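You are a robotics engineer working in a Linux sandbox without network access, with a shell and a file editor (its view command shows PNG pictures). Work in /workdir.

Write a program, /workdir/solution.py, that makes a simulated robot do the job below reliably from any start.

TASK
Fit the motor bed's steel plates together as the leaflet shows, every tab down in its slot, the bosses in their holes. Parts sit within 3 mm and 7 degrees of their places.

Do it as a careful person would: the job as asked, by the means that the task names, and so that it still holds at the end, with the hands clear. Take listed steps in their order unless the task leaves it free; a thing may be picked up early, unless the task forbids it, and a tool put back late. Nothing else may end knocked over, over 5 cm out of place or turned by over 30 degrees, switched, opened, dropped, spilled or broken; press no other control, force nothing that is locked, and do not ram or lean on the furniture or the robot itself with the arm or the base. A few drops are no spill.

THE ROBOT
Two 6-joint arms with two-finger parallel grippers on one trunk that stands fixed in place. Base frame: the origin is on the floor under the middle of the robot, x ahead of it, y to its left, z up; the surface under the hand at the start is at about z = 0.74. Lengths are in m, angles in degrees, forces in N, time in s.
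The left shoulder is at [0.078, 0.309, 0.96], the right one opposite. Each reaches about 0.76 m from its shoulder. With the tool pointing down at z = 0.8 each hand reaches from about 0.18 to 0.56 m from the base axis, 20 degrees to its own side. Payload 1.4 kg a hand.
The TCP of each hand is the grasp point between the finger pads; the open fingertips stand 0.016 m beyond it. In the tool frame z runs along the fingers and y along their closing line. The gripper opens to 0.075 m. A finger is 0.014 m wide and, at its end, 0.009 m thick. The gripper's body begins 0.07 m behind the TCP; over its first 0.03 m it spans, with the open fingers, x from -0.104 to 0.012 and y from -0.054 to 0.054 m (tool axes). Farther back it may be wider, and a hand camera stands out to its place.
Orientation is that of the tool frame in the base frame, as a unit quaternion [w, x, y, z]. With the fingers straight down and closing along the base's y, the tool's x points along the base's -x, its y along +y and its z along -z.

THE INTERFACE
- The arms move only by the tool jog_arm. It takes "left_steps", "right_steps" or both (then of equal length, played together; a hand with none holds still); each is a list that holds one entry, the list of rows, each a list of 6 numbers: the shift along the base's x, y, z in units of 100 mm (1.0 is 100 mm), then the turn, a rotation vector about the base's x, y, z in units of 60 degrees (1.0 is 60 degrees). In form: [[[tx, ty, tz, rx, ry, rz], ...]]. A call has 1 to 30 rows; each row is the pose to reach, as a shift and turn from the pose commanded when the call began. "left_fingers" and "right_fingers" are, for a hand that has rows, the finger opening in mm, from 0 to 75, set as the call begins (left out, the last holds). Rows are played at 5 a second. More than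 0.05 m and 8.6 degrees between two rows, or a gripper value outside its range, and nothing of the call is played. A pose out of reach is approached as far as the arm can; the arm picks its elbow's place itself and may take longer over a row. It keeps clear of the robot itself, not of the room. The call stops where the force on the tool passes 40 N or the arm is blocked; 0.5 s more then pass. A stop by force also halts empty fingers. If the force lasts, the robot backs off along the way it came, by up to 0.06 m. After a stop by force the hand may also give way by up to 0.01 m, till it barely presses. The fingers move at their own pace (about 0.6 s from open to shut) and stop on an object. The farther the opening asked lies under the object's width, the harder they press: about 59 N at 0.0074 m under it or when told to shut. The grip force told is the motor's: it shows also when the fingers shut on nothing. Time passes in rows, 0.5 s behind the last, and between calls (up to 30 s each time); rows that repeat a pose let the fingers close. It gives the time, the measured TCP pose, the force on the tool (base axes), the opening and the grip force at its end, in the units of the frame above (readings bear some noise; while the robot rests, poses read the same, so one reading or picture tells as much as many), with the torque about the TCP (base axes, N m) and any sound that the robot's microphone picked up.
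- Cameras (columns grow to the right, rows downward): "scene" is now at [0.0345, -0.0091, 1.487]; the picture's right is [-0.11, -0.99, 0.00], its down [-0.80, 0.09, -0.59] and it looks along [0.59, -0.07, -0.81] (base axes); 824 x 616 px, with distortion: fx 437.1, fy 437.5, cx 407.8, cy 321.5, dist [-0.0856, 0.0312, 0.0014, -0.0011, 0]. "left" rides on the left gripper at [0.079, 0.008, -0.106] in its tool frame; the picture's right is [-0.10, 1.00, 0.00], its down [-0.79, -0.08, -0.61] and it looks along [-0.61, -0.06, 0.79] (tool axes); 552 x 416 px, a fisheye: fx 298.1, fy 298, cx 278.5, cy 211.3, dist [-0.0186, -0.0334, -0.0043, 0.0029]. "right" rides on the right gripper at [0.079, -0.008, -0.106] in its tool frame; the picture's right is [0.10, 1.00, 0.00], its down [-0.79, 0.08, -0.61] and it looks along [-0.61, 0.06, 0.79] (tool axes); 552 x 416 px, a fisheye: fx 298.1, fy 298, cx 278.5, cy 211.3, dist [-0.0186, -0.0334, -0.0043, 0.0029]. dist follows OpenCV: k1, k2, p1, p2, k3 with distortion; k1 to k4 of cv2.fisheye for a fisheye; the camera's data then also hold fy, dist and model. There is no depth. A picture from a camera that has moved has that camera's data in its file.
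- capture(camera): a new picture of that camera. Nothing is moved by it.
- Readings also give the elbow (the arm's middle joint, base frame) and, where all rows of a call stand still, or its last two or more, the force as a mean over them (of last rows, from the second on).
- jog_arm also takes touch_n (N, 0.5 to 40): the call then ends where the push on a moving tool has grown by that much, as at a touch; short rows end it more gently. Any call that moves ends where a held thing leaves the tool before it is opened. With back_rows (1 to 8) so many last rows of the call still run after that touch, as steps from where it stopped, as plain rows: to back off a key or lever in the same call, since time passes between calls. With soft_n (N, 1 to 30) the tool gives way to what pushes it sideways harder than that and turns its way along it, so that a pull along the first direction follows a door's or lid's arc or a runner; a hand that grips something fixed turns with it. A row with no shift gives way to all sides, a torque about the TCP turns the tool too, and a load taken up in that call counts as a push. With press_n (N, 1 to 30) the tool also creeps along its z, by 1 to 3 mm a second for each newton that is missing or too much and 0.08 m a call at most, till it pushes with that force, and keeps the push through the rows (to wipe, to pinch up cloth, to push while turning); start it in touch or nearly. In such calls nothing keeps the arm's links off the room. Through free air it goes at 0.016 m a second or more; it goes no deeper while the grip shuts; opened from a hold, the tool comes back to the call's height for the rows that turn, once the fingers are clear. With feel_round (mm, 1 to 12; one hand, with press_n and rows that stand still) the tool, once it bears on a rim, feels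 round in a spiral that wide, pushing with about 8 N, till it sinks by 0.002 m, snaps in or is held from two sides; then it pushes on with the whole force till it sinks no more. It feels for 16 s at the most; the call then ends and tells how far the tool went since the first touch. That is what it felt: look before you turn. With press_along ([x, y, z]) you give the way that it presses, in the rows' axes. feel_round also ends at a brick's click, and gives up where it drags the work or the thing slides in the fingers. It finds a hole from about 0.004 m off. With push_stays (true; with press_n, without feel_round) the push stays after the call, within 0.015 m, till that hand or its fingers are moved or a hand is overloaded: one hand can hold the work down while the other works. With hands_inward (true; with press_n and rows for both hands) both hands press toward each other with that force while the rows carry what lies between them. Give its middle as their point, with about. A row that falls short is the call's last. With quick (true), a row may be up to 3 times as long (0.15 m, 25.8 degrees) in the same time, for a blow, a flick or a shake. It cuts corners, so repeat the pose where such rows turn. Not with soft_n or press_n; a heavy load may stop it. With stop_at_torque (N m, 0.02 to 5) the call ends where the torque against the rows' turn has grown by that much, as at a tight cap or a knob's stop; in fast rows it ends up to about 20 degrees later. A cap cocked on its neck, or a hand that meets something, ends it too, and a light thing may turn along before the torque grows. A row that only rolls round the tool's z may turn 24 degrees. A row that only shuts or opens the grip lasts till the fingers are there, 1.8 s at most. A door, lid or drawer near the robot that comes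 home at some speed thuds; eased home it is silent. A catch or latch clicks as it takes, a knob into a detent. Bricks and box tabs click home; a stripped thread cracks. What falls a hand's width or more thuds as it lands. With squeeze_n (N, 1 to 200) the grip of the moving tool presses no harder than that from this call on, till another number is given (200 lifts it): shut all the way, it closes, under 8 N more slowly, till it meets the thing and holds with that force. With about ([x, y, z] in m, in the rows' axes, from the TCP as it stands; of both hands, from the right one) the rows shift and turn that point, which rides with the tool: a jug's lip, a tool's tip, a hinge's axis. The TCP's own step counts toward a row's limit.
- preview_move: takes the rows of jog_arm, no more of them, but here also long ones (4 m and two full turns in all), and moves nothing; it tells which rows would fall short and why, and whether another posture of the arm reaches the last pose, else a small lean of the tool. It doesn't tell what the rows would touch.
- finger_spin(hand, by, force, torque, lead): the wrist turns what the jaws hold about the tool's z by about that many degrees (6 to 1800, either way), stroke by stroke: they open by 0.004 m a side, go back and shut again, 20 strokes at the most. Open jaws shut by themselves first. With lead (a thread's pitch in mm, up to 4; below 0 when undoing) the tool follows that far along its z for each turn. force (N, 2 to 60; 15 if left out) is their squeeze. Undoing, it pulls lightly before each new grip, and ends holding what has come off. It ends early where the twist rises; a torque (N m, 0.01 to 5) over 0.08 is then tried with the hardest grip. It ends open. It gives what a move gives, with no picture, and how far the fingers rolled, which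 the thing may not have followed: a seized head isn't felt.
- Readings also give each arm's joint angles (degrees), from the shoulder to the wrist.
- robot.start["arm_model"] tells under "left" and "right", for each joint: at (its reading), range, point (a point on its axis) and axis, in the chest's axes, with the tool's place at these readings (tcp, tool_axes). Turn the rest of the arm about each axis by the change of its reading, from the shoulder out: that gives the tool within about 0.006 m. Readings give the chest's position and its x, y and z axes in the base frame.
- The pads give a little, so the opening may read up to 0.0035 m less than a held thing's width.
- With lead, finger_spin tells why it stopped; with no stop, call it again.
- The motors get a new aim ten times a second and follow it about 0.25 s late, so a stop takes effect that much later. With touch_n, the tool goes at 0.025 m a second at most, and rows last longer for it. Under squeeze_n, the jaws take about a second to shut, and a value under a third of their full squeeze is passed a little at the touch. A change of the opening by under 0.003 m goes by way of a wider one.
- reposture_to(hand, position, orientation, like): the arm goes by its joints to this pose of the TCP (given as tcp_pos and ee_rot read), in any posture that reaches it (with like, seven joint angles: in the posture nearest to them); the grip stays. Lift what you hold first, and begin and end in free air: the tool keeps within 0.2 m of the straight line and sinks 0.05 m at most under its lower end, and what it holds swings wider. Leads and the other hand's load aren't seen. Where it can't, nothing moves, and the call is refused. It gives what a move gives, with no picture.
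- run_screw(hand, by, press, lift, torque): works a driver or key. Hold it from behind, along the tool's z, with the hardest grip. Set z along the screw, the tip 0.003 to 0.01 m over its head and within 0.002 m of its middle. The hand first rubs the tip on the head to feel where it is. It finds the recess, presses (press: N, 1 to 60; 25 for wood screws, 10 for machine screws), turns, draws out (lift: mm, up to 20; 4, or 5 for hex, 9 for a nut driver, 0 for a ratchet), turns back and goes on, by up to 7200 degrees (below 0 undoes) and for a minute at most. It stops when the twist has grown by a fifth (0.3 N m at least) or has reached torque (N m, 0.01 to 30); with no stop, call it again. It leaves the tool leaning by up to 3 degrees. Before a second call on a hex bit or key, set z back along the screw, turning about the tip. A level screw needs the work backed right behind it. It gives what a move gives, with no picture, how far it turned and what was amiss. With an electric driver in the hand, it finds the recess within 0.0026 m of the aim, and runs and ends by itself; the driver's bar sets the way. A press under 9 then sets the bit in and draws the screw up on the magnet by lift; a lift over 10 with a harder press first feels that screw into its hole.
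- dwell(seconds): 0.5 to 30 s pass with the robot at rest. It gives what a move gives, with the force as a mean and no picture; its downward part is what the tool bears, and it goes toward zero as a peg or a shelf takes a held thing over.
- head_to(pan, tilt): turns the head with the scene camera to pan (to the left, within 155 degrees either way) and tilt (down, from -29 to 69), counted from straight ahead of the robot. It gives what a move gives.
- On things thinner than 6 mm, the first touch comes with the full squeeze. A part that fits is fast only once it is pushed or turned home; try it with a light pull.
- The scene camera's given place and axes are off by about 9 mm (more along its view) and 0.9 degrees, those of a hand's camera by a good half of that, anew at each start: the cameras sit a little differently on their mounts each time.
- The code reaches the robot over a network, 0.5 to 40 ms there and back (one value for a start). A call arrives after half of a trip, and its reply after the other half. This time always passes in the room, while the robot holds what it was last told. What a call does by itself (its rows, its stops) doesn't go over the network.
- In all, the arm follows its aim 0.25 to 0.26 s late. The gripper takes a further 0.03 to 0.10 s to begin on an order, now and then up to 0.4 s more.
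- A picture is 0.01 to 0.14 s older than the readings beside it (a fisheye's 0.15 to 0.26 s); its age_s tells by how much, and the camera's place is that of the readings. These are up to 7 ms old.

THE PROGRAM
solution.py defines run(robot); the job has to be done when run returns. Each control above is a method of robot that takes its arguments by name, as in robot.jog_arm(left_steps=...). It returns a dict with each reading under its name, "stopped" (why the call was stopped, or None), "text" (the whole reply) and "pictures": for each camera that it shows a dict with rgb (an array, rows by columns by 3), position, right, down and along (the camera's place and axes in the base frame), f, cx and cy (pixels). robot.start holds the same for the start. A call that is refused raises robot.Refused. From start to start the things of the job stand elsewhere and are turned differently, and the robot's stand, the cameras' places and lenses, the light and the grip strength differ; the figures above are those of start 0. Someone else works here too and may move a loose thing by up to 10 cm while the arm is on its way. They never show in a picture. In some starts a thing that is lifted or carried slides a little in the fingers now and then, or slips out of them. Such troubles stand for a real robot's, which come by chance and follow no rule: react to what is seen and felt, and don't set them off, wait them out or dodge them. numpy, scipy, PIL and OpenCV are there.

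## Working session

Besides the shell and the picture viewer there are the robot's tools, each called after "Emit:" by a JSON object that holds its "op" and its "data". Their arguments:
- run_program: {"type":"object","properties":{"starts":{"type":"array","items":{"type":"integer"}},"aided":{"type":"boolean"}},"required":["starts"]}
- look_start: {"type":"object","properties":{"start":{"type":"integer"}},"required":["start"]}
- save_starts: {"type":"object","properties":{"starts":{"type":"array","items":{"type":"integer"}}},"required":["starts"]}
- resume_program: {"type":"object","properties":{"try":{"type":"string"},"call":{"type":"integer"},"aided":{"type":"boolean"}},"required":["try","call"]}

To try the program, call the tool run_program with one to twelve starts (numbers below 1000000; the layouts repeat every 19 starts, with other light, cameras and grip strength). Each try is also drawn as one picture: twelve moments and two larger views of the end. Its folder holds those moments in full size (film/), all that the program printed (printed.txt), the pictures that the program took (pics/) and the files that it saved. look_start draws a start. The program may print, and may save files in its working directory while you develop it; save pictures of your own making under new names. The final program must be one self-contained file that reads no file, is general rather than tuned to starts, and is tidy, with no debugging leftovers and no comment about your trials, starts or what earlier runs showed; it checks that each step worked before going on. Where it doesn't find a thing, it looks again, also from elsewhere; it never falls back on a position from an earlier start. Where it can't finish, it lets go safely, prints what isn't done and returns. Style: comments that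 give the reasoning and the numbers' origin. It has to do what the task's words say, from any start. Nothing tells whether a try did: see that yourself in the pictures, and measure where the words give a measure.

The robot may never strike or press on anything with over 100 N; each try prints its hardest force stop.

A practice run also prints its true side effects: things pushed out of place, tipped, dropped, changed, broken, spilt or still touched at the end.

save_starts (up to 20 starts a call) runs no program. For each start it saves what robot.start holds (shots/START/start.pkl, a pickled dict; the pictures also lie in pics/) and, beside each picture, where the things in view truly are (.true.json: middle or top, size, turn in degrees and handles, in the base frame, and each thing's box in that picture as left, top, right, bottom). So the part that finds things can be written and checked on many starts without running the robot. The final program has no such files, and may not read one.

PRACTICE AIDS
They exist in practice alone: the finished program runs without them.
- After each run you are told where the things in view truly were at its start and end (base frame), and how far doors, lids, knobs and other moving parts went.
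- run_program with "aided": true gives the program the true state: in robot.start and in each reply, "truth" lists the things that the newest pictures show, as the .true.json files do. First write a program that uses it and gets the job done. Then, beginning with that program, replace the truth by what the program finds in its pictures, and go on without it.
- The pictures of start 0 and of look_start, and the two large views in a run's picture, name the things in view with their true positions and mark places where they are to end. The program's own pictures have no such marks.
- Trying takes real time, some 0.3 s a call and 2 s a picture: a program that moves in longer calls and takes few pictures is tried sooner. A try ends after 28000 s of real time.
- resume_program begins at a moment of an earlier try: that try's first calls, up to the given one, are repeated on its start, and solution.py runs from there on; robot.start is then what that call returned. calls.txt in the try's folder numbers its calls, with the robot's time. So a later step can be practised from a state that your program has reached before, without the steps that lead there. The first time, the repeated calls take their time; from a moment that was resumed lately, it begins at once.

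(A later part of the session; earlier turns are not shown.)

Emit:
{"op": "run_program", "data": {"starts": [95,96,97,98,99,100,101,102,103,104]}}

```text
start 95: the program ran to its end; ended at 1748 s after 653 calls; force stops 0; side effects: none; picture: runs/029_start95/film.png
truly, at the start (base frame, m): square middle rib middle [0.537, 0.297, 0.779], turned -3.0 degrees; long rib middle [0.445, -0.342, 0.78], turned -11.0 degrees; sloped end rib middle [0.54, 0.349, 0.783], turned -3.0 degrees; lifting eye middle [0.407, -0.278, 0.78], turned -11.0 degrees; top rail middle [0.443, 0.068, 0.751], turned -2.0 degrees; square middle rib middle [0.534, 0.245, 0.779], turned -3.0 degrees; long rib middle [0.434, -0.396, 0.78], turned -11.0 degrees; sloped end rib middle [0.531, 0.193, 0.783], turned -3.0 degrees; lifting eye middle [0.505, -0.298, 0.78], turned -11.0 degrees; top rail middle [0.696, 0.051, 0.743], turned 83.0 degrees; round boss middle [0.386, -0.111, 0.758], turned 179.0 degrees; round boss middle [0.48, -0.016, 0.759], turned 86.0 degrees; round boss middle [0.546, -0.081, 0.751], turned 135.0 degrees; round boss middle [0.552, -0.205, 0.751], turned 1.0 degrees; long plate stand middle [0.445, -0.342, 0.753], turned -101.0 degrees; sole plate middle [0.425, -0.035, 0.744], turned -90.0 degrees
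truly, at the end (base frame, m): square middle rib middle [0.425, -0.01, 0.779], turned 0.0 degrees; long rib middle [0.397, -0.035, 0.772], turned 90.0 degrees; sloped end rib middle [0.425, -0.11, 0.776], turned 0.0 degrees; lifting eye middle [0.425, -0.16, 0.772], turned 0.0 degrees; top rail middle [0.47, -0.034, 0.808], turned -90.0 degrees; square middle rib middle [0.424, -0.06, 0.779], turned 0.0 degrees; long rib middle [0.453, -0.035, 0.772], turned 90.0 degrees; sloped end rib middle [0.425, 0.04, 0.776], turned 0.0 degrees; lifting eye middle [0.425, 0.09, 0.772], turned 1.0 degrees; top rail middle [0.378, -0.035, 0.808], turned 90.0 degrees; round boss middle [0.47, 0.015, 0.816], turned -62.0 degrees; round boss middle [0.379, -0.085, 0.816], turned 53.0 degrees; round boss middle [0.378, 0.014, 0.816], turned 28.0 degrees; round boss middle [0.47, -0.085, 0.816], turned 48.0 degrees; long plate stand middle [0.445, -0.342, 0.753], turned -101.0 degrees; short plate stand middle [0.536, 0.271, 0.753], turned -93.0 degrees
the right arm: the pose is out of reach
the right arm: the pose is out of reach
the right arm: the pose is out of reach
the round boss did not come between the fingers as it should

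start 96: the program ran to its end; ended at 1534 s after 560 calls; force stops 0; side effects: none; picture: runs/029_start96/film.png
truly, at the start (base frame, m): square middle rib middle [0.435, 0.298, 0.779], turned 5.0 degrees; long rib middle [0.469, -0.311, 0.78], turned -1.0 degrees; sloped end rib middle [0.431, 0.349, 0.783], turned 5.0 degrees; lifting eye middle [0.419, -0.255, 0.78], turned -1.0 degrees; top rail middle [0.481, -0.172, 0.751], turned 168.0 degrees; square middle rib middle [0.44, 0.246, 0.779], turned 5.0 degrees; long rib middle [0.468, -0.366, 0.78], turned -1.0 degrees; sloped end rib middle [0.444, 0.194, 0.783], turned 5.0 degrees; lifting eye middle [0.519, -0.256, 0.78], turned -1.0 degrees; top rail middle [0.658, 0.166, 0.757], turned -98.0 degrees; round boss middle [0.44, -0.071, 0.759], turned -19.0 degrees; round boss middle [0.675, -0.122, 0.751], turned 105.0 degrees; round boss middle [0.531, 0.043, 0.751], turned 164.0 degrees; round boss middle [0.401, -0.466, 0.751], turned 35.0 degrees; long plate stand middle [0.469, -0.311, 0.753], turned -91.0 degrees; sole plate middle [0.425, -0.035, 0.744], turned -90.0 degrees
truly, at the end (base frame, m): square middle rib middle [0.425, -0.01, 0.779], turned 0.0 degrees; long rib middle [0.453, -0.035, 0.772], turned 90.0 degrees; sloped end rib middle [0.425, 0.04, 0.776], turned 0.0 degrees; lifting eye middle [0.425, -0.16, 0.772], turned 0.0 degrees; top rail middle [0.47, -0.034, 0.807], turned 90.0 degrees; square middle rib middle [0.425, -0.06, 0.779], turned 0.0 degrees; long rib middle [0.397, -0.035, 0.772], turned 90.0 degrees; sloped end rib middle [0.425, -0.11, 0.776], turned 0.0 degrees; lifting eye middle [0.425, 0.09, 0.772], turned 1.0 degrees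; top rail middle [0.378, -0.034, 0.807], turned -90.0 degrees; round boss middle [0.471, 0.016, 0.816], turned -87.0 degrees; round boss middle [0.379, 0.016, 0.816], turned 118.0 degrees; round boss middle [0.378, -0.085, 0.816], turned 85.0 degrees; round boss middle [0.47, -0.085, 0.816], turned 147.0 degrees; short plate stand middle [0.437, 0.272, 0.753], turned -85.0 degrees; long plate stand middle [0.469, -0.309, 0.753], turned -90.0 degrees
the round boss is not where it was
the round boss or something beside it is in the way of the fingers

start 97: the program ran to its end; ended at 1637 s after 584 calls; force stops 0; side effects: none; picture: runs/029_start97/film.png
truly, at the start (base frame, m): square middle rib middle [0.507, 0.417, 0.779], turned -10.0 degrees; long rib middle [0.446, -0.271, 0.78], turned 7.0 degrees; sloped end rib middle [0.516, 0.468, 0.783], turned -10.0 degrees; lifting eye middle [0.389, -0.222, 0.78], turned 7.0 degrees; top rail middle [0.453, -0.039, 0.751], turned 23.0 degrees; square middle rib middle [0.498, 0.366, 0.779], turned -10.0 degrees; long rib middle [0.452, -0.325, 0.78], turned 7.0 degrees; sloped end rib middle [0.488, 0.315, 0.783], turned -10.0 degrees; lifting eye middle [0.489, -0.21, 0.78], turned 7.0 degrees; top rail middle [0.53, 0.103, 0.756], turned 24.0 degrees; round boss middle [0.538, -0.132, 0.751], turned -20.0 degrees; round boss middle [0.729, 0.014, 0.751], turned 180.0 degrees; round boss middle [0.733, -0.084, 0.751], turned -49.0 degrees; round boss middle [0.695, -0.169, 0.751], turned -132.0 degrees; sole plate middle [0.425, 0.065, 0.744], turned -90.0 degrees; rail rest middle [0.595, 0.155, 0.747], turned -90.0 degrees
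truly, at the end (base frame, m): square middle rib middle [0.424, 0.09, 0.779], turned 0.0 degrees; long rib middle [0.397, 0.065, 0.772], turned 90.0 degrees; sloped end rib middle [0.425, 0.14, 0.776], turned 0.0 degrees; lifting eye middle [0.425, 0.19, 0.772], turned 0.0 degrees; top rail middle [0.378, 0.065, 0.808], turned 90.0 degrees; square middle rib middle [0.425, 0.04, 0.779], turned 0.0 degrees; long rib middle [0.453, 0.065, 0.772], turned 90.0 degrees; sloped end rib middle [0.425, -0.01, 0.776], turned 0.0 degrees; lifting eye middle [0.425, -0.06, 0.772], turned 0.0 degrees; top rail middle [0.47, 0.065, 0.808], turned 90.0 degrees; round boss middle [0.47, 0.014, 0.816], turned 40.0 degrees; round boss middle [0.379, 0.014, 0.816], turned -114.0 degrees; round boss middle [0.378, 0.114, 0.816], turned -71.0 degrees; round boss middle [0.47, 0.114, 0.816], turned -83.0 degrees; short plate stand middle [0.502, 0.391, 0.753], turned -100.0 degrees; long plate stand middle [0.446, -0.271, 0.753], turned -83.0 degrees
the round boss has slid too far in the fingers

start 98: the program ran to its end; ended at 1519 s after 543 calls; force stops 0; side effects: none; picture: runs/029_start98/film.png
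truly, at the start (base frame, m): square middle rib middle [0.332, 0.324, 0.779], turned -3.0 degrees; long rib middle [0.342, -0.291, 0.78], turned 3.0 degrees; sloped end rib middle [0.335, 0.376, 0.783], turned -3.0 degrees; lifting eye middle [0.289, -0.239, 0.78], turned 3.0 degrees; top rail middle [0.321, 0.115, 0.751], turned -32.0 degrees; square middle rib middle [0.329, 0.272, 0.779], turned -3.0 degrees; long rib middle [0.345, -0.346, 0.78], turned 3.0 degrees; sloped end rib middle [0.326, 0.221, 0.783], turned -3.0 degrees; lifting eye middle [0.389, -0.233, 0.78], turned 3.0 degrees; top rail middle [0.531, 0.185, 0.753], turned -4.0 degrees; round boss middle [0.567, -0.179, 0.751], turned -140.0 degrees; round boss middle [0.464, -0.023, 0.751], turned -17.0 degrees; round boss middle [0.456, -0.115, 0.75], turned 105.0 degrees; round boss middle [0.22, -0.074, 0.751], turned 124.0 degrees; long plate stand middle [0.342, -0.291, 0.753], turned -87.0 degrees; sole plate middle [0.325, 0.015, 0.744], turned -90.0 degrees
truly, at the end (base frame, m): square middle rib middle [0.324, -0.01, 0.779], turned 0.0 degrees; long rib middle [0.297, 0.015, 0.772], turned 90.0 degrees; sloped end rib middle [0.325, 0.09, 0.776], turned 0.0 degrees; lifting eye middle [0.325, -0.11, 0.772], turned 0.0 degrees; top rail middle [0.37, 0.015, 0.808], turned -90.0 degrees; square middle rib middle [0.325, 0.04, 0.779], turned 0.0 degrees; long rib middle [0.353, 0.015, 0.772], turned 90.0 degrees; sloped end rib middle [0.325, -0.06, 0.776], turned 0.0 degrees; lifting eye middle [0.325, 0.14, 0.772], turned 0.0 degrees; top rail middle [0.278, 0.016, 0.808], turned -90.0 degrees; round boss middle [0.371, 0.065, 0.816], turned -63.0 degrees; round boss middle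 [0.37, -0.035, 0.816], turned -52.0 degrees; round boss middle [0.279, -0.035, 0.816], turned 118.0 degrees; round boss middle [0.278, 0.065, 0.816], turned -163.0 degrees; short plate stand middle [0.33, 0.298, 0.753], turned -93.0 degrees; long plate stand middle [0.342, -0.291, 0.753], turned -87.0 degrees
the top rail is not where it was
the round boss has slid too far in the fingers

start 99: the program ran to its end; ended at 1500 s after 549 calls; force stops 0; side effects: none; picture: runs/029_start99/film.png
truly, at the start (base frame, m): square middle rib middle [0.424, 0.36, 0.779], turned 12.0 degrees; long rib middle [0.435, -0.242, 0.78], turned -5.0 degrees; sloped end rib middle [0.414, 0.411, 0.783], turned 12.0 degrees; lifting eye middle [0.39, -0.183, 0.78], turned -5.0 degrees; top rail middle [0.443, 0.0, 0.751], turned -10.0 degrees; square middle rib middle [0.435, 0.309, 0.779], turned 12.0 degrees; long rib middle [0.431, -0.297, 0.78], turned -5.0 degrees; sloped end rib middle [0.445, 0.258, 0.783], turned 12.0 degrees; lifting eye middle [0.49, -0.191, 0.78], turned -5.0 degrees; top rail middle [0.539, 0.102, 0.751], turned -1.0 degrees; round boss middle [0.459, -0.082, 0.759], turned -58.0 degrees; round boss middle [0.566, -0.004, 0.751], turned -179.0 degrees; round boss middle [0.601, -0.287, 0.751], turned 106.0 degrees; round boss middle [0.548, -0.097, 0.751], turned -153.0 degrees; long plate stand middle [0.435, -0.242, 0.753], turned -95.0 degrees; short plate stand middle [0.43, 0.335, 0.753], turned -78.0 degrees
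truly, at the end (base frame, m): square middle rib middle [0.424, 0.04, 0.779], turned 0.0 degrees; long rib middle [0.397, 0.015, 0.772], turned 90.0 degrees; sloped end rib middle [0.425, 0.09, 0.776], turned 0.0 degrees; lifting eye middle [0.425, -0.11, 0.772], turned 0.0 degrees; top rail middle [0.378, 0.015, 0.807], turned 90.0 degrees; square middle rib middle [0.425, -0.01, 0.779], turned 0.0 degrees; long rib middle [0.453, 0.015, 0.772], turned 90.0 degrees; sloped end rib middle [0.425, -0.06, 0.776], turned 0.0 degrees; lifting eye middle [0.425, 0.14, 0.772], turned 0.0 degrees; top rail middle [0.47, 0.015, 0.807], turned 90.0 degrees; round boss middle [0.47, -0.036, 0.816], turned -26.0 degrees; round boss middle [0.378, 0.065, 0.816], turned 170.0 degrees; round boss middle [0.378, -0.035, 0.816], turned 160.0 degrees; round boss middle [0.47, 0.064, 0.816], turned -124.0 degrees; short plate stand middle [0.43, 0.335, 0.753], turned -78.0 degrees; long plate stand middle [0.435, -0.242, 0.753], turned -95.0 degrees

start 100: the program ran to its end; ended at 1627 s after 600 calls; force stops 1, the hardest at 40 N; side effects: none; picture: runs/029_start100/film.png
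truly, at the start (base frame, m): square middle rib middle [0.492, 0.322, 0.779], turned -4.0 degrees; long rib middle [0.51, -0.277, 0.78], turned -5.0 degrees; sloped end rib middle [0.496, 0.374, 0.783], turned -4.0 degrees; lifting eye middle [0.464, -0.218, 0.78], turned -5.0 degrees; top rail middle [0.45, 0.116, 0.751], turned -175.0 degrees; square middle rib middle [0.488, 0.27, 0.779], turned -4.0 degrees; long rib middle [0.505, -0.332, 0.78], turned -5.0 degrees; sloped end rib middle [0.483, 0.218, 0.783], turned -4.0 degrees; lifting eye middle [0.564, -0.226, 0.78], turned -5.0 degrees; top rail middle [0.706, 0.14, 0.755], turned 102.0 degrees; round boss middle [0.721, -0.088, 0.751], turned -7.0 degrees; round boss middle [0.66, -0.296, 0.751], turned 109.0 degrees; round boss middle [0.596, -0.001, 0.751], turned -1.0 degrees; round boss middle [0.612, -0.157, 0.751], turned 52.0 degrees; short plate stand middle [0.49, 0.296, 0.753], turned -94.0 degrees; long plate stand middle [0.51, -0.277, 0.753], turned -95.0 degrees
truly, at the end (base frame, m): square middle rib middle [0.475, -0.01, 0.779], turned 0.0 degrees; long rib middle [0.503, 0.015, 0.772], turned 90.0 degrees; sloped end rib middle [0.475, -0.06, 0.776], turned 0.0 degrees; lifting eye middle [0.475, -0.11, 0.772], turned 0.0 degrees; top rail middle [0.428, 0.015, 0.807], turned -90.0 degrees; square middle rib middle [0.474, 0.04, 0.779], turned 0.0 degrees; long rib middle [0.447, 0.015, 0.772], turned 90.0 degrees; sloped end rib middle [0.475, 0.09, 0.776], turned 0.0 degrees; lifting eye middle [0.475, 0.14, 0.772], turned 0.0 degrees; top rail middle [0.52, 0.016, 0.807], turned 90.0 degrees; round boss middle [0.428, 0.065, 0.816], turned -9.0 degrees; round boss middle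 [0.52, 0.066, 0.816], turned 127.0 degrees; round boss middle [0.428, -0.035, 0.816], turned 58.0 degrees; round boss middle [0.52, -0.034, 0.816], turned 86.0 degrees; short plate stand middle [0.49, 0.296, 0.753], turned -95.0 degrees
the left arm: stopped in row 15 (left hand): the force on the tool passed its limit at 40 N (the readings are from after the stop); the commanded pose is now the measured one
the top rail is not where it was
the round boss or something beside it is in the way of the fingers
the round boss is not where it was
the right arm: the pose is out of reach

start 101: the program ran to its end; ended at 1460 s after 539 calls; force stops 0; side effects: none; picture: runs/029_start101/film.png
truly, at the start (base frame, m): square middle rib middle [0.418, 0.283, 0.779], turned 6.0 degrees; long rib middle [0.435, -0.33, 0.78], turned 1.0 degrees; sloped end rib middle [0.412, 0.335, 0.783], turned 6.0 degrees; lifting eye middle [0.384, -0.276, 0.78], turned 1.0 degrees; top rail middle [0.644, 0.002, 0.757], turned -146.0 degrees; square middle rib middle [0.423, 0.232, 0.779], turned 6.0 degrees; long rib middle [0.436, -0.385, 0.78], turned 1.0 degrees; sloped end rib middle [0.429, 0.18, 0.783], turned 6.0 degrees; lifting eye middle [0.484, -0.274, 0.78], turned 1.0 degrees; top rail middle [0.419, -0.143, 0.751], turned -74.0 degrees; round boss middle [0.56, -0.103, 0.751], turned 162.0 degrees; round boss middle [0.378, 0.084, 0.759], turned 65.0 degrees; round boss middle [0.682, -0.367, 0.751], turned -92.0 degrees; round boss middle [0.707, -0.136, 0.751], turned -7.0 degrees; short plate stand middle [0.421, 0.258, 0.753], turned -84.0 degrees; long plate stand middle [0.435, -0.33, 0.753], turned -89.0 degrees
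truly, at the end (base frame, m): square middle rib middle [0.424, -0.01, 0.779], turned 0.0 degrees; long rib middle [0.453, -0.035, 0.772], turned 90.0 degrees; sloped end rib middle [0.425, 0.04, 0.776], turned 0.0 degrees; lifting eye middle [0.425, -0.16, 0.772], turned 0.0 degrees; top rail middle [0.378, -0.036, 0.808], turned -90.0 degrees; square middle rib middle [0.424, -0.06, 0.779], turned 0.0 degrees; long rib middle [0.397, -0.035, 0.772], turned 90.0 degrees; sloped end rib middle [0.425, -0.11, 0.776], turned 0.0 degrees; lifting eye middle [0.425, 0.09, 0.772], turned 0.0 degrees; top rail middle [0.47, -0.034, 0.808], turned -90.0 degrees; round boss middle [0.47, -0.085, 0.816], turned -152.0 degrees; round boss middle [0.47, 0.016, 0.816], turned 44.0 degrees; round boss middle [0.378, -0.086, 0.816], turned 17.0 degrees; round boss middle [0.378, 0.014, 0.816], turned 72.0 degrees; long plate stand middle [0.435, -0.33, 0.753], turned -89.0 degrees; short plate stand middle [0.421, 0.258, 0.753], turned -84.0 degrees

start 102: the program ran to its end; ended at 1618 s after 597 calls; force stops 0; side effects: none; picture: runs/029_start102/film.png
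truly, at the start (base frame, m): square middle rib middle [0.448, 0.32, 0.779], turned 1.0 degrees; long rib middle [0.48, -0.321, 0.78], turned -2.0 degrees; sloped end rib middle [0.447, 0.372, 0.783], turned 1.0 degrees; lifting eye middle [0.431, -0.265, 0.78], turned -2.0 degrees; top rail middle [0.559, -0.044, 0.751], turned -135.0 degrees; square middle rib middle [0.45, 0.268, 0.779], turned 1.0 degrees; long rib middle [0.478, -0.376, 0.78], turned -2.0 degrees; sloped end rib middle [0.451, 0.216, 0.783], turned 1.0 degrees; lifting eye middle [0.531, -0.268, 0.78], turned -2.0 degrees; top rail middle [0.741, 0.077, 0.743], turned 90.0 degrees; round boss middle [0.519, 0.182, 0.75], turned 179.0 degrees; round boss middle [0.805, -0.238, 0.751], turned -14.0 degrees; round boss middle [0.361, -0.087, 0.751], turned -82.0 degrees; round boss middle [0.546, 0.064, 0.759], turned -178.0 degrees; sole plate middle [0.475, 0.015, 0.744], turned -90.0 degrees; short plate stand middle [0.449, 0.294, 0.753], turned -89.0 degrees
truly, at the end (base frame, m): square middle rib middle [0.475, -0.01, 0.779], turned 0.0 degrees; long rib middle [0.447, 0.015, 0.772], turned 90.0 degrees; sloped end rib middle [0.475, 0.09, 0.776], turned 0.0 degrees; lifting eye middle [0.475, -0.11, 0.772], turned 0.0 degrees; top rail middle [0.428, 0.014, 0.807], turned -90.0 degrees; square middle rib middle [0.475, 0.04, 0.779], turned 0.0 degrees; long rib middle [0.503, 0.015, 0.772], turned 90.0 degrees; sloped end rib middle [0.475, -0.06, 0.776], turned 0.0 degrees; lifting eye middle [0.475, 0.14, 0.772], turned -1.0 degrees; top rail middle [0.52, 0.015, 0.807], turned 90.0 degrees; round boss middle [0.428, 0.064, 0.816], turned 136.0 degrees; round boss middle [0.428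, -0.036, 0.816], turned 90.0 degrees; round boss middle [0.52, 0.066, 0.816], turned -15.0 degrees; round boss middle [0.52, -0.035, 0.816], turned -139.0 degrees; short plate stand middle [0.449, 0.294, 0.753], turned -89.0 degrees; long plate stand middle [0.48, -0.321, 0.753], turned -92.0 degrees
the top rail slipped out of the fingers

start 103: the program ran to its end; ended at 1381 s after 508 calls; force stops 0; side effects: none; picture: runs/029_start103/film.png
truly, at the start (base frame, m): square middle rib middle [0.392, 0.372, 0.779], turned 0.0 degrees; long rib middle [0.395, -0.276, 0.78], turned 14.0 degrees; sloped end rib middle [0.391, 0.424, 0.783], turned 0.0 degrees; lifting eye middle [0.333, -0.235, 0.78], turned 14.0 degrees; top rail middle [0.422, -0.069, 0.751], turned -42.0 degrees; square middle rib middle [0.392, 0.32, 0.779], turned 0.0 degrees; long rib middle [0.408, -0.329, 0.78], turned 14.0 degrees; sloped end rib middle [0.392, 0.268, 0.783], turned 0.0 degrees; lifting eye middle [0.43, -0.211, 0.78], turned 14.0 degrees; top rail middle [0.523, 0.128, 0.757], turned 96.0 degrees; round boss middle [0.309, -0.087, 0.759], turned 80.0 degrees; round boss middle [0.259, -0.133, 0.751], turned -69.0 degrees; round boss middle [0.612, 0.259, 0.751], turned -9.0 degrees; round boss middle [0.601, -0.267, 0.751], turned -74.0 degrees; short plate stand middle [0.392, 0.346, 0.753], turned -90.0 degrees; sole plate middle [0.375, 0.015, 0.744], turned -90.0 degrees
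truly, at the end (base frame, m): square middle rib middle [0.374, -0.01, 0.779], turned 0.0 degrees; long rib middle [0.403, 0.015, 0.772], turned 90.0 degrees; sloped end rib middle [0.375, -0.06, 0.776], turned 0.0 degrees; lifting eye middle [0.375, -0.11, 0.772], turned 0.0 degrees; top rail middle [0.328, 0.015, 0.807], turned 90.0 degrees; square middle rib middle [0.374, 0.04, 0.779], turned 0.0 degrees; long rib middle [0.347, 0.015, 0.772], turned 90.0 degrees; sloped end rib middle [0.375, 0.09, 0.776], turned 0.0 degrees; lifting eye middle [0.375, 0.14, 0.772], turned 1.0 degrees; top rail middle [0.42, 0.015, 0.807], turned 90.0 degrees; round boss middle [0.42, -0.034, 0.816], turned -16.0 degrees; round boss middle [0.42, 0.066, 0.816], turned -40.0 degrees; round boss middle [0.328, 0.065, 0.816], turned 8.0 degrees; round boss middle [0.328, -0.035, 0.816], turned 30.0 degrees; short plate stand middle [0.392, 0.346, 0.753], turned -90.0 degrees; long plate stand middle [0.395, -0.276, 0.753], turned -76.0 degrees

start 104: the program ran to its end; ended at 1557 s after 578 calls; force stops 0; side effects: none; picture: runs/029_start104/film.png
truly, at the start (base frame, m): square middle rib middle [0.478, 0.351, 0.779], turned 24.0 degrees; long rib middle [0.452, -0.251, 0.78], turned -3.0 degrees; sloped end rib middle [0.457, 0.398, 0.783], turned 24.0 degrees; lifting eye middle [0.405, -0.193, 0.78], turned -3.0 degrees; top rail middle [0.577, -0.074, 0.755], turned -9.0 degrees; square middle rib middle [0.499, 0.303, 0.779], turned 24.0 degrees; long rib middle [0.45, -0.306, 0.78], turned -3.0 degrees; sloped end rib middle [0.52, 0.255, 0.783], turned 24.0 degrees; lifting eye middle [0.505, -0.198, 0.78], turned -3.0 degrees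; top rail middle [0.705, 0.127, 0.743], turned 92.0 degrees; round boss middle [0.398, 0.053, 0.759], turned -114.0 degrees; round boss middle [0.382, 0.127, 0.759], turned 39.0 degrees; round boss middle [0.32, -0.006, 0.75], turned 91.0 degrees; round boss middle [0.314, -0.129, 0.75], turned -92.0 degrees; long plate stand middle [0.452, -0.251, 0.753], turned -93.0 degrees; sole plate middle [0.425, 0.015, 0.744], turned -90.0 degrees
truly, at the end (base frame, m): square middle rib middle [0.424, 0.04, 0.779], turned 0.0 degrees; long rib middle [0.453, 0.015, 0.772], turned 90.0 degrees; sloped end rib middle [0.425, 0.09, 0.776], turned 0.0 degrees; lifting eye middle [0.425, -0.11, 0.772], turned 0.0 degrees; top rail middle [0.47, 0.015, 0.808], turned -90.0 degrees; square middle rib middle [0.424, -0.01, 0.779], turned 0.0 degrees; long rib middle [0.397, 0.015, 0.772], turned 90.0 degrees; sloped end rib middle [0.425, -0.06, 0.776], turned 0.0 degrees; lifting eye middle [0.425, 0.14, 0.772], turned 0.0 degrees; top rail middle [0.378, 0.016, 0.808], turned 90.0 degrees; round boss middle [0.47, 0.065, 0.816], turned -82.0 degrees; round boss middle [0.47, -0.036, 0.816], turned 88.0 degrees; round boss middle [0.378, 0.065, 0.816], turned -54.0 degrees; round boss middle [0.378, -0.035, 0.816], turned 75.0 degrees; short plate stand middle [0.488, 0.327, 0.753], turned -66.0 degrees; long plate stand middle [0.452, -0.251, 0.753], turned -93.0 degrees
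```

```bash
cd /workdir && ls && wc -l src/*.py && cat build.py
```

```text
a2.py
build.py
dev.py
e1.py
e10.py
e11.py
e2.py
e3.py
e4.py
e5.py
e6.py
e7.py
e8.py
e9.py
ed.py
lg.py
mont.py
pics
rec.py
rect.py
runs
shots
solution.py
src
start0
t1.py
t10.py
t11.py
t12.py
t13.py
t14.py
t15.py
t16.py
t17.py
t18.py
t19.py
t2.py
t20.py
t21.py
t22.py
t23.py
t24.py
t25.py
t26.py
t27.py
t28.py
t29.py
t3.py
t30.py
t31.py
t32.py
t33.py
t34.py
t35.py
t36.py
t37.py
t38.py
t39.py
t4.py
t40.py
t41.py
t42.py
t43.py
t44.py
t45.py
t46.py
t47.py
t48.py
t49.py
t5.py
t50.py
t51.py
t52.py
t53.py
t54.py
t55.py
t56.py
t57.py
t58.py
t59.py
t6.py
t60.py
t61.py
t62.py
t63.py
t64.py
t65.py
t66.py
t67.py
t68.py
t69.py
t7.py
t70.py
t71.py
t72.py
t73.py
t74.py
t75.py
t76.py
t77.py
t78.py
t79.py
t8.py
t80.py
t81.py
t82.py
t83.py
t84.py
t85.py
t86.py
t87.py
t9.py
tr.sh
v
xbase.py
xkin.py
xkin2.py
   117 src/a_math.py
   253 src/b_shapes.py
   459 src/c_vision.py
   192 src/d_arm_model.py
   183 src/e_arm.py
   224 src/f_bench.py
   223 src/g_survey.py
   157 src/gg_search.py
   376 src/h_plan.py
   120 src/i_handle.py
   237 src/ii_drag.py
   243 src/j_fit.py
   181 src/k_run.py
  2965 total
import glob,sys
s=''.join(open(f).read() for f in sorted(glob.glob('/workdir/src/*.py')))
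if len(sys.argv)==1: s=''.join(l for l in s.splitlines(True) if not l.rstrip().endswith('#DEV'))
for f in sys.argv[1:]: s+='\n\n'+open(f).read()
open('/workdir/solution.py','w').write(s); compile(s,'s','exec'); print(s.count('\n'),'lines')
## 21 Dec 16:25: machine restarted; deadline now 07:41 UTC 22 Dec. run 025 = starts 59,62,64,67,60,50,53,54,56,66
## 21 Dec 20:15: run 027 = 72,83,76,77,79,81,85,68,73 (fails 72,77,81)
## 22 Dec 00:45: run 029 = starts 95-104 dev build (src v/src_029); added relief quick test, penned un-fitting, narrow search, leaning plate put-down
```

```bash
cd /workdir && cat tr.sh && ./tr.sh 029_start100 | grep -n -i -E "force|stop|reach|lost|not where" | head -40
```

```text
#!/bin/bash
# brief trace: tr.sh run [from] [to]
grep -E "STAGED|TAKE|PUT|NUDGE|DRAG|PASS|TROUBLE|LOSE|FOUND|FITTED|candidate|stuck|drawn|END|Error|^[0-9]+ \(" runs/$1/trace.txt | awk -v a=${2:-0} -v b=${3:-99999} '$1>=a && $1<=b' | cut -c1-170
6:62 TROUBLE the left arm: stopped in row 15 (left hand): the force on the tool passed its limit at 40 N (the readings are from after the stop); the commanded pose is now t
8:66 TROUBLE the top rail is not where it was
49:523 TROUBLE the round boss is not where it was
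53:544 TROUBLE the right arm: the pose is out of reach
```

```bash
cd /workdir && awk '$1>=40 && $1<=80' runs/029_start100/trace.txt | cut -c1-260; ls runs/029_start100 | head -50; sed -n 55,68p runs/029_start100/calls.txt | cut -c1-400
```

```text
41 short plate stand [0.498 0.294 0.740] 0.69
41 long plate stand [0.511 -0.281 0.740] 0.69
41 rail rest [0.652 0.100 0.740] 0.78
41 boss block [0.668 -0.141 0.740] 0.88
41 sloped end rib [-0.05 -0.28 -0.02 -0.05 -0.17 -0.18] 0.81
41 sloped end rib [-0.13 0.16 -0.17 -0.31 0.07 0.02] 0.75
41 square middle rib [-0.21 -0.20 -0.19 -0.11 -0.08 -0.18] 0.80
41 square middle rib [-0.30 0.18 -0.20 0.16 0.03 0.00] 0.79
41 long rib [0.15 0.30 -0.12 0.22 -0.09 -0.01] 0.73
41 long rib [0.10 -0.16 -0.18 -0.14 -0.03 0.03] 0.76
41 lifting eye [-0.07 -0.16 -0.11 -0.51 0.02 -0.02] 0.76
41 lifting eye [0.25 0.40 -0.01 0.34 0.02 0.04] 0.75
41 (top rail [0.456 0.113 0.751] 0.79) (top rail [0.712 0.134 0.755] 0.77)
41 (round boss [0.614 -0.162 0.752] 0.77) (round boss [0.661 -0.302 0.751] 0.77) (round boss [0.601 -0.006 0.751] 0.73) (round boss [0.725 -0.094 0.751] 0.69)
41 checkpoint 41 t 91.70 wall 269 cpu 61 MB 312
41 TAKE top rail right 4.88 34.00 [6.43 0.00 -13.76 0.00 -40.00 0.00]
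44 near top rail [0.23 -0.10 -0.05 -0.17 -0.01 0.00] 0.91 255
46 miss [0.39 0.99 0.63 0.22 -0.07 -0.17]
46 miss [0.39 0.99 0.63 0.22 -0.07 -0.17]
47 width 33.30
48 PUT top rail [0.506 -0.420 0.743] [0.00 0.00 1.00]
54 let go, spring [0.11 0.82 0.01 0.15 0.01 0.03]
56 near top rail [0.19 0.70 -0.83 -0.46 -0.30 0.29] 0.83 279
56 checkpoint 55 t 157.20 wall 388 cpu 65 MB 312
56 DRAG left -45 [697.14 207.92 204.02 -978.97] [757.66 339.03 -162.01 -986.79]
59 review rail rest [0.00 0.00 0.00 0.00 0.00 0.00] 0.00 0
59 near top rail [0.94 0.16 -1.22 0.05 0.06 -0.07] 0.79 392
61   over [-0.10 -0.93 3.31 -0.20 -0.01 -0.05]
62 TROUBLE the left arm: stopped in row 15 (left hand): the force on the tool passed its limit at 40 N (the readings are from after the stop); the commanded pose is now the measured one
62 checkpoint 62 t 179.00 wall 428 cpu 70 MB 312
64 DRAG left -45 [696.88 208.83 202.80 -979.22] [696.88 351.98 118.33 -992.97]
66 review rail rest [0.00 0.00 0.00 0.00 0.00 0.00] 0.00 0
66 near top rail [10.16 -9.90 -0.30 5.69 0.37 -2.43] 0.33 413
66 TROUBLE the top rail is not where it was
66 LOSE top rail [0.712 0.135 0.754]
66 checkpoint 65 t 187.50 wall 450 cpu 74 MB 312
67 near top rail [10.40 -9.89 -0.27 5.73 0.30 -2.37] 0.33 413
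67 near top rail [10.40 -9.89 -0.27 5.73 0.30 -2.37] 0.33 413
67 guesses ()
74 review sole plate [0.00 -0.03 0.00 0.00 0.00 -0.01] 0.89 351
74 review short plate stand [-0.48 -1.38 0.00 0.00 0.00 0.07] 0.73 398
74 review long plate stand [0.04 0.85 0.00 0.00 0.00 -0.02] 0.70 679
74 review rail rest [0.14 0.15 0.00 0.00 0.00 0.21] 0.77 501
74 review boss block [0.27 0.33 0.00 0.00 0.00 0.21] 0.86 143
74 near top rail [6.89 -9.95 -1.87 -3.14 0.86 -3.60] 0.31 658
74 near top rail [6.89 -9.95 -1.87 -3.14 0.86 -3.60] 0.31 658
74 guesses ()
74 candidate top rail [0.729 0.202 0.744] [0.00 0.00 1.00] 0.77
74 FOUND top rail [0.729 0.202 0.744] [0.00 0.00 1.00]
74 near round boss [0.00 0.43 0.28 -0.28 0.48 -0.00] 0.67 179
74 near top rail [-0.01 -0.01 -0.01 -0.02 0.02 0.02] 0.80 565
74 checkpoint 73 t 214.00 wall 493 cpu 80 MB 312
74 TAKE round boss right 0.35 21.60 [5.00 0.00 -11.86 0.00 -30.00 0.00]
77 review boss block [1.06 -1.39 0.00 0.00 0.00 -0.10] 0.88 210
77 near round boss [2.05 -0.95 -0.78 -0.02 0.36 0.00] 0.77 143
79 miss [1.76 0.93 -0.08 0.14 -0.14 -0.53]
79 miss [1.76 0.93 -0.08 0.14 -0.14 -0.53]
80 width 20.60
calls.txt
cp104.pkl
cp137.pkl
cp170.pkl
cp201.pkl
cp230.pkl
cp265.pkl
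cp293.pkl
cp325.pkl
cp355.pkl
cp379.pkl
cp41.pkl
cp412.pkl
cp444.pkl
cp469.pkl
cp477.pkl
cp491.pkl
cp517.pkl
cp522.pkl
cp538.pkl
cp544.pkl
cp55.pkl
cp553.pkl
cp62.pkl
cp65.pkl
cp73.pkl
cp87.pkl
cp96.pkl
film
film.png
log.pkl
pics
printed.txt
s0066_check.jpg
s0066_check.pkl
s0074_found.jpg
s0074_found.pkl
s0097_check.jpg
s0097_check.pkl
s0105_check.jpg
s0105_check.pkl
s0119_held.jpg
s0119_held.pkl
s0139_fitted.jpg
s0139_fitted.pkl
s0153_held.jpg
s0153_held.pkl
s0172_fitted.jpg
s0172_fitted.pkl
s0185_held.jpg
55 157.2 s jog_arm
56 157.2 s capture
57 165.2 s jog_arm
58 171.8 s jog_arm
59 171.8 s capture
60 173.9 s jog_arm
61 175.3 s jog_arm
62 179.0 s jog_arm
63 179.7 s reposture_to
64 182.1 s jog_arm
65 187.5 s jog_arm
66 187.5 s capture
67 188.0 s capture
68 195.4 s jog_arm
```

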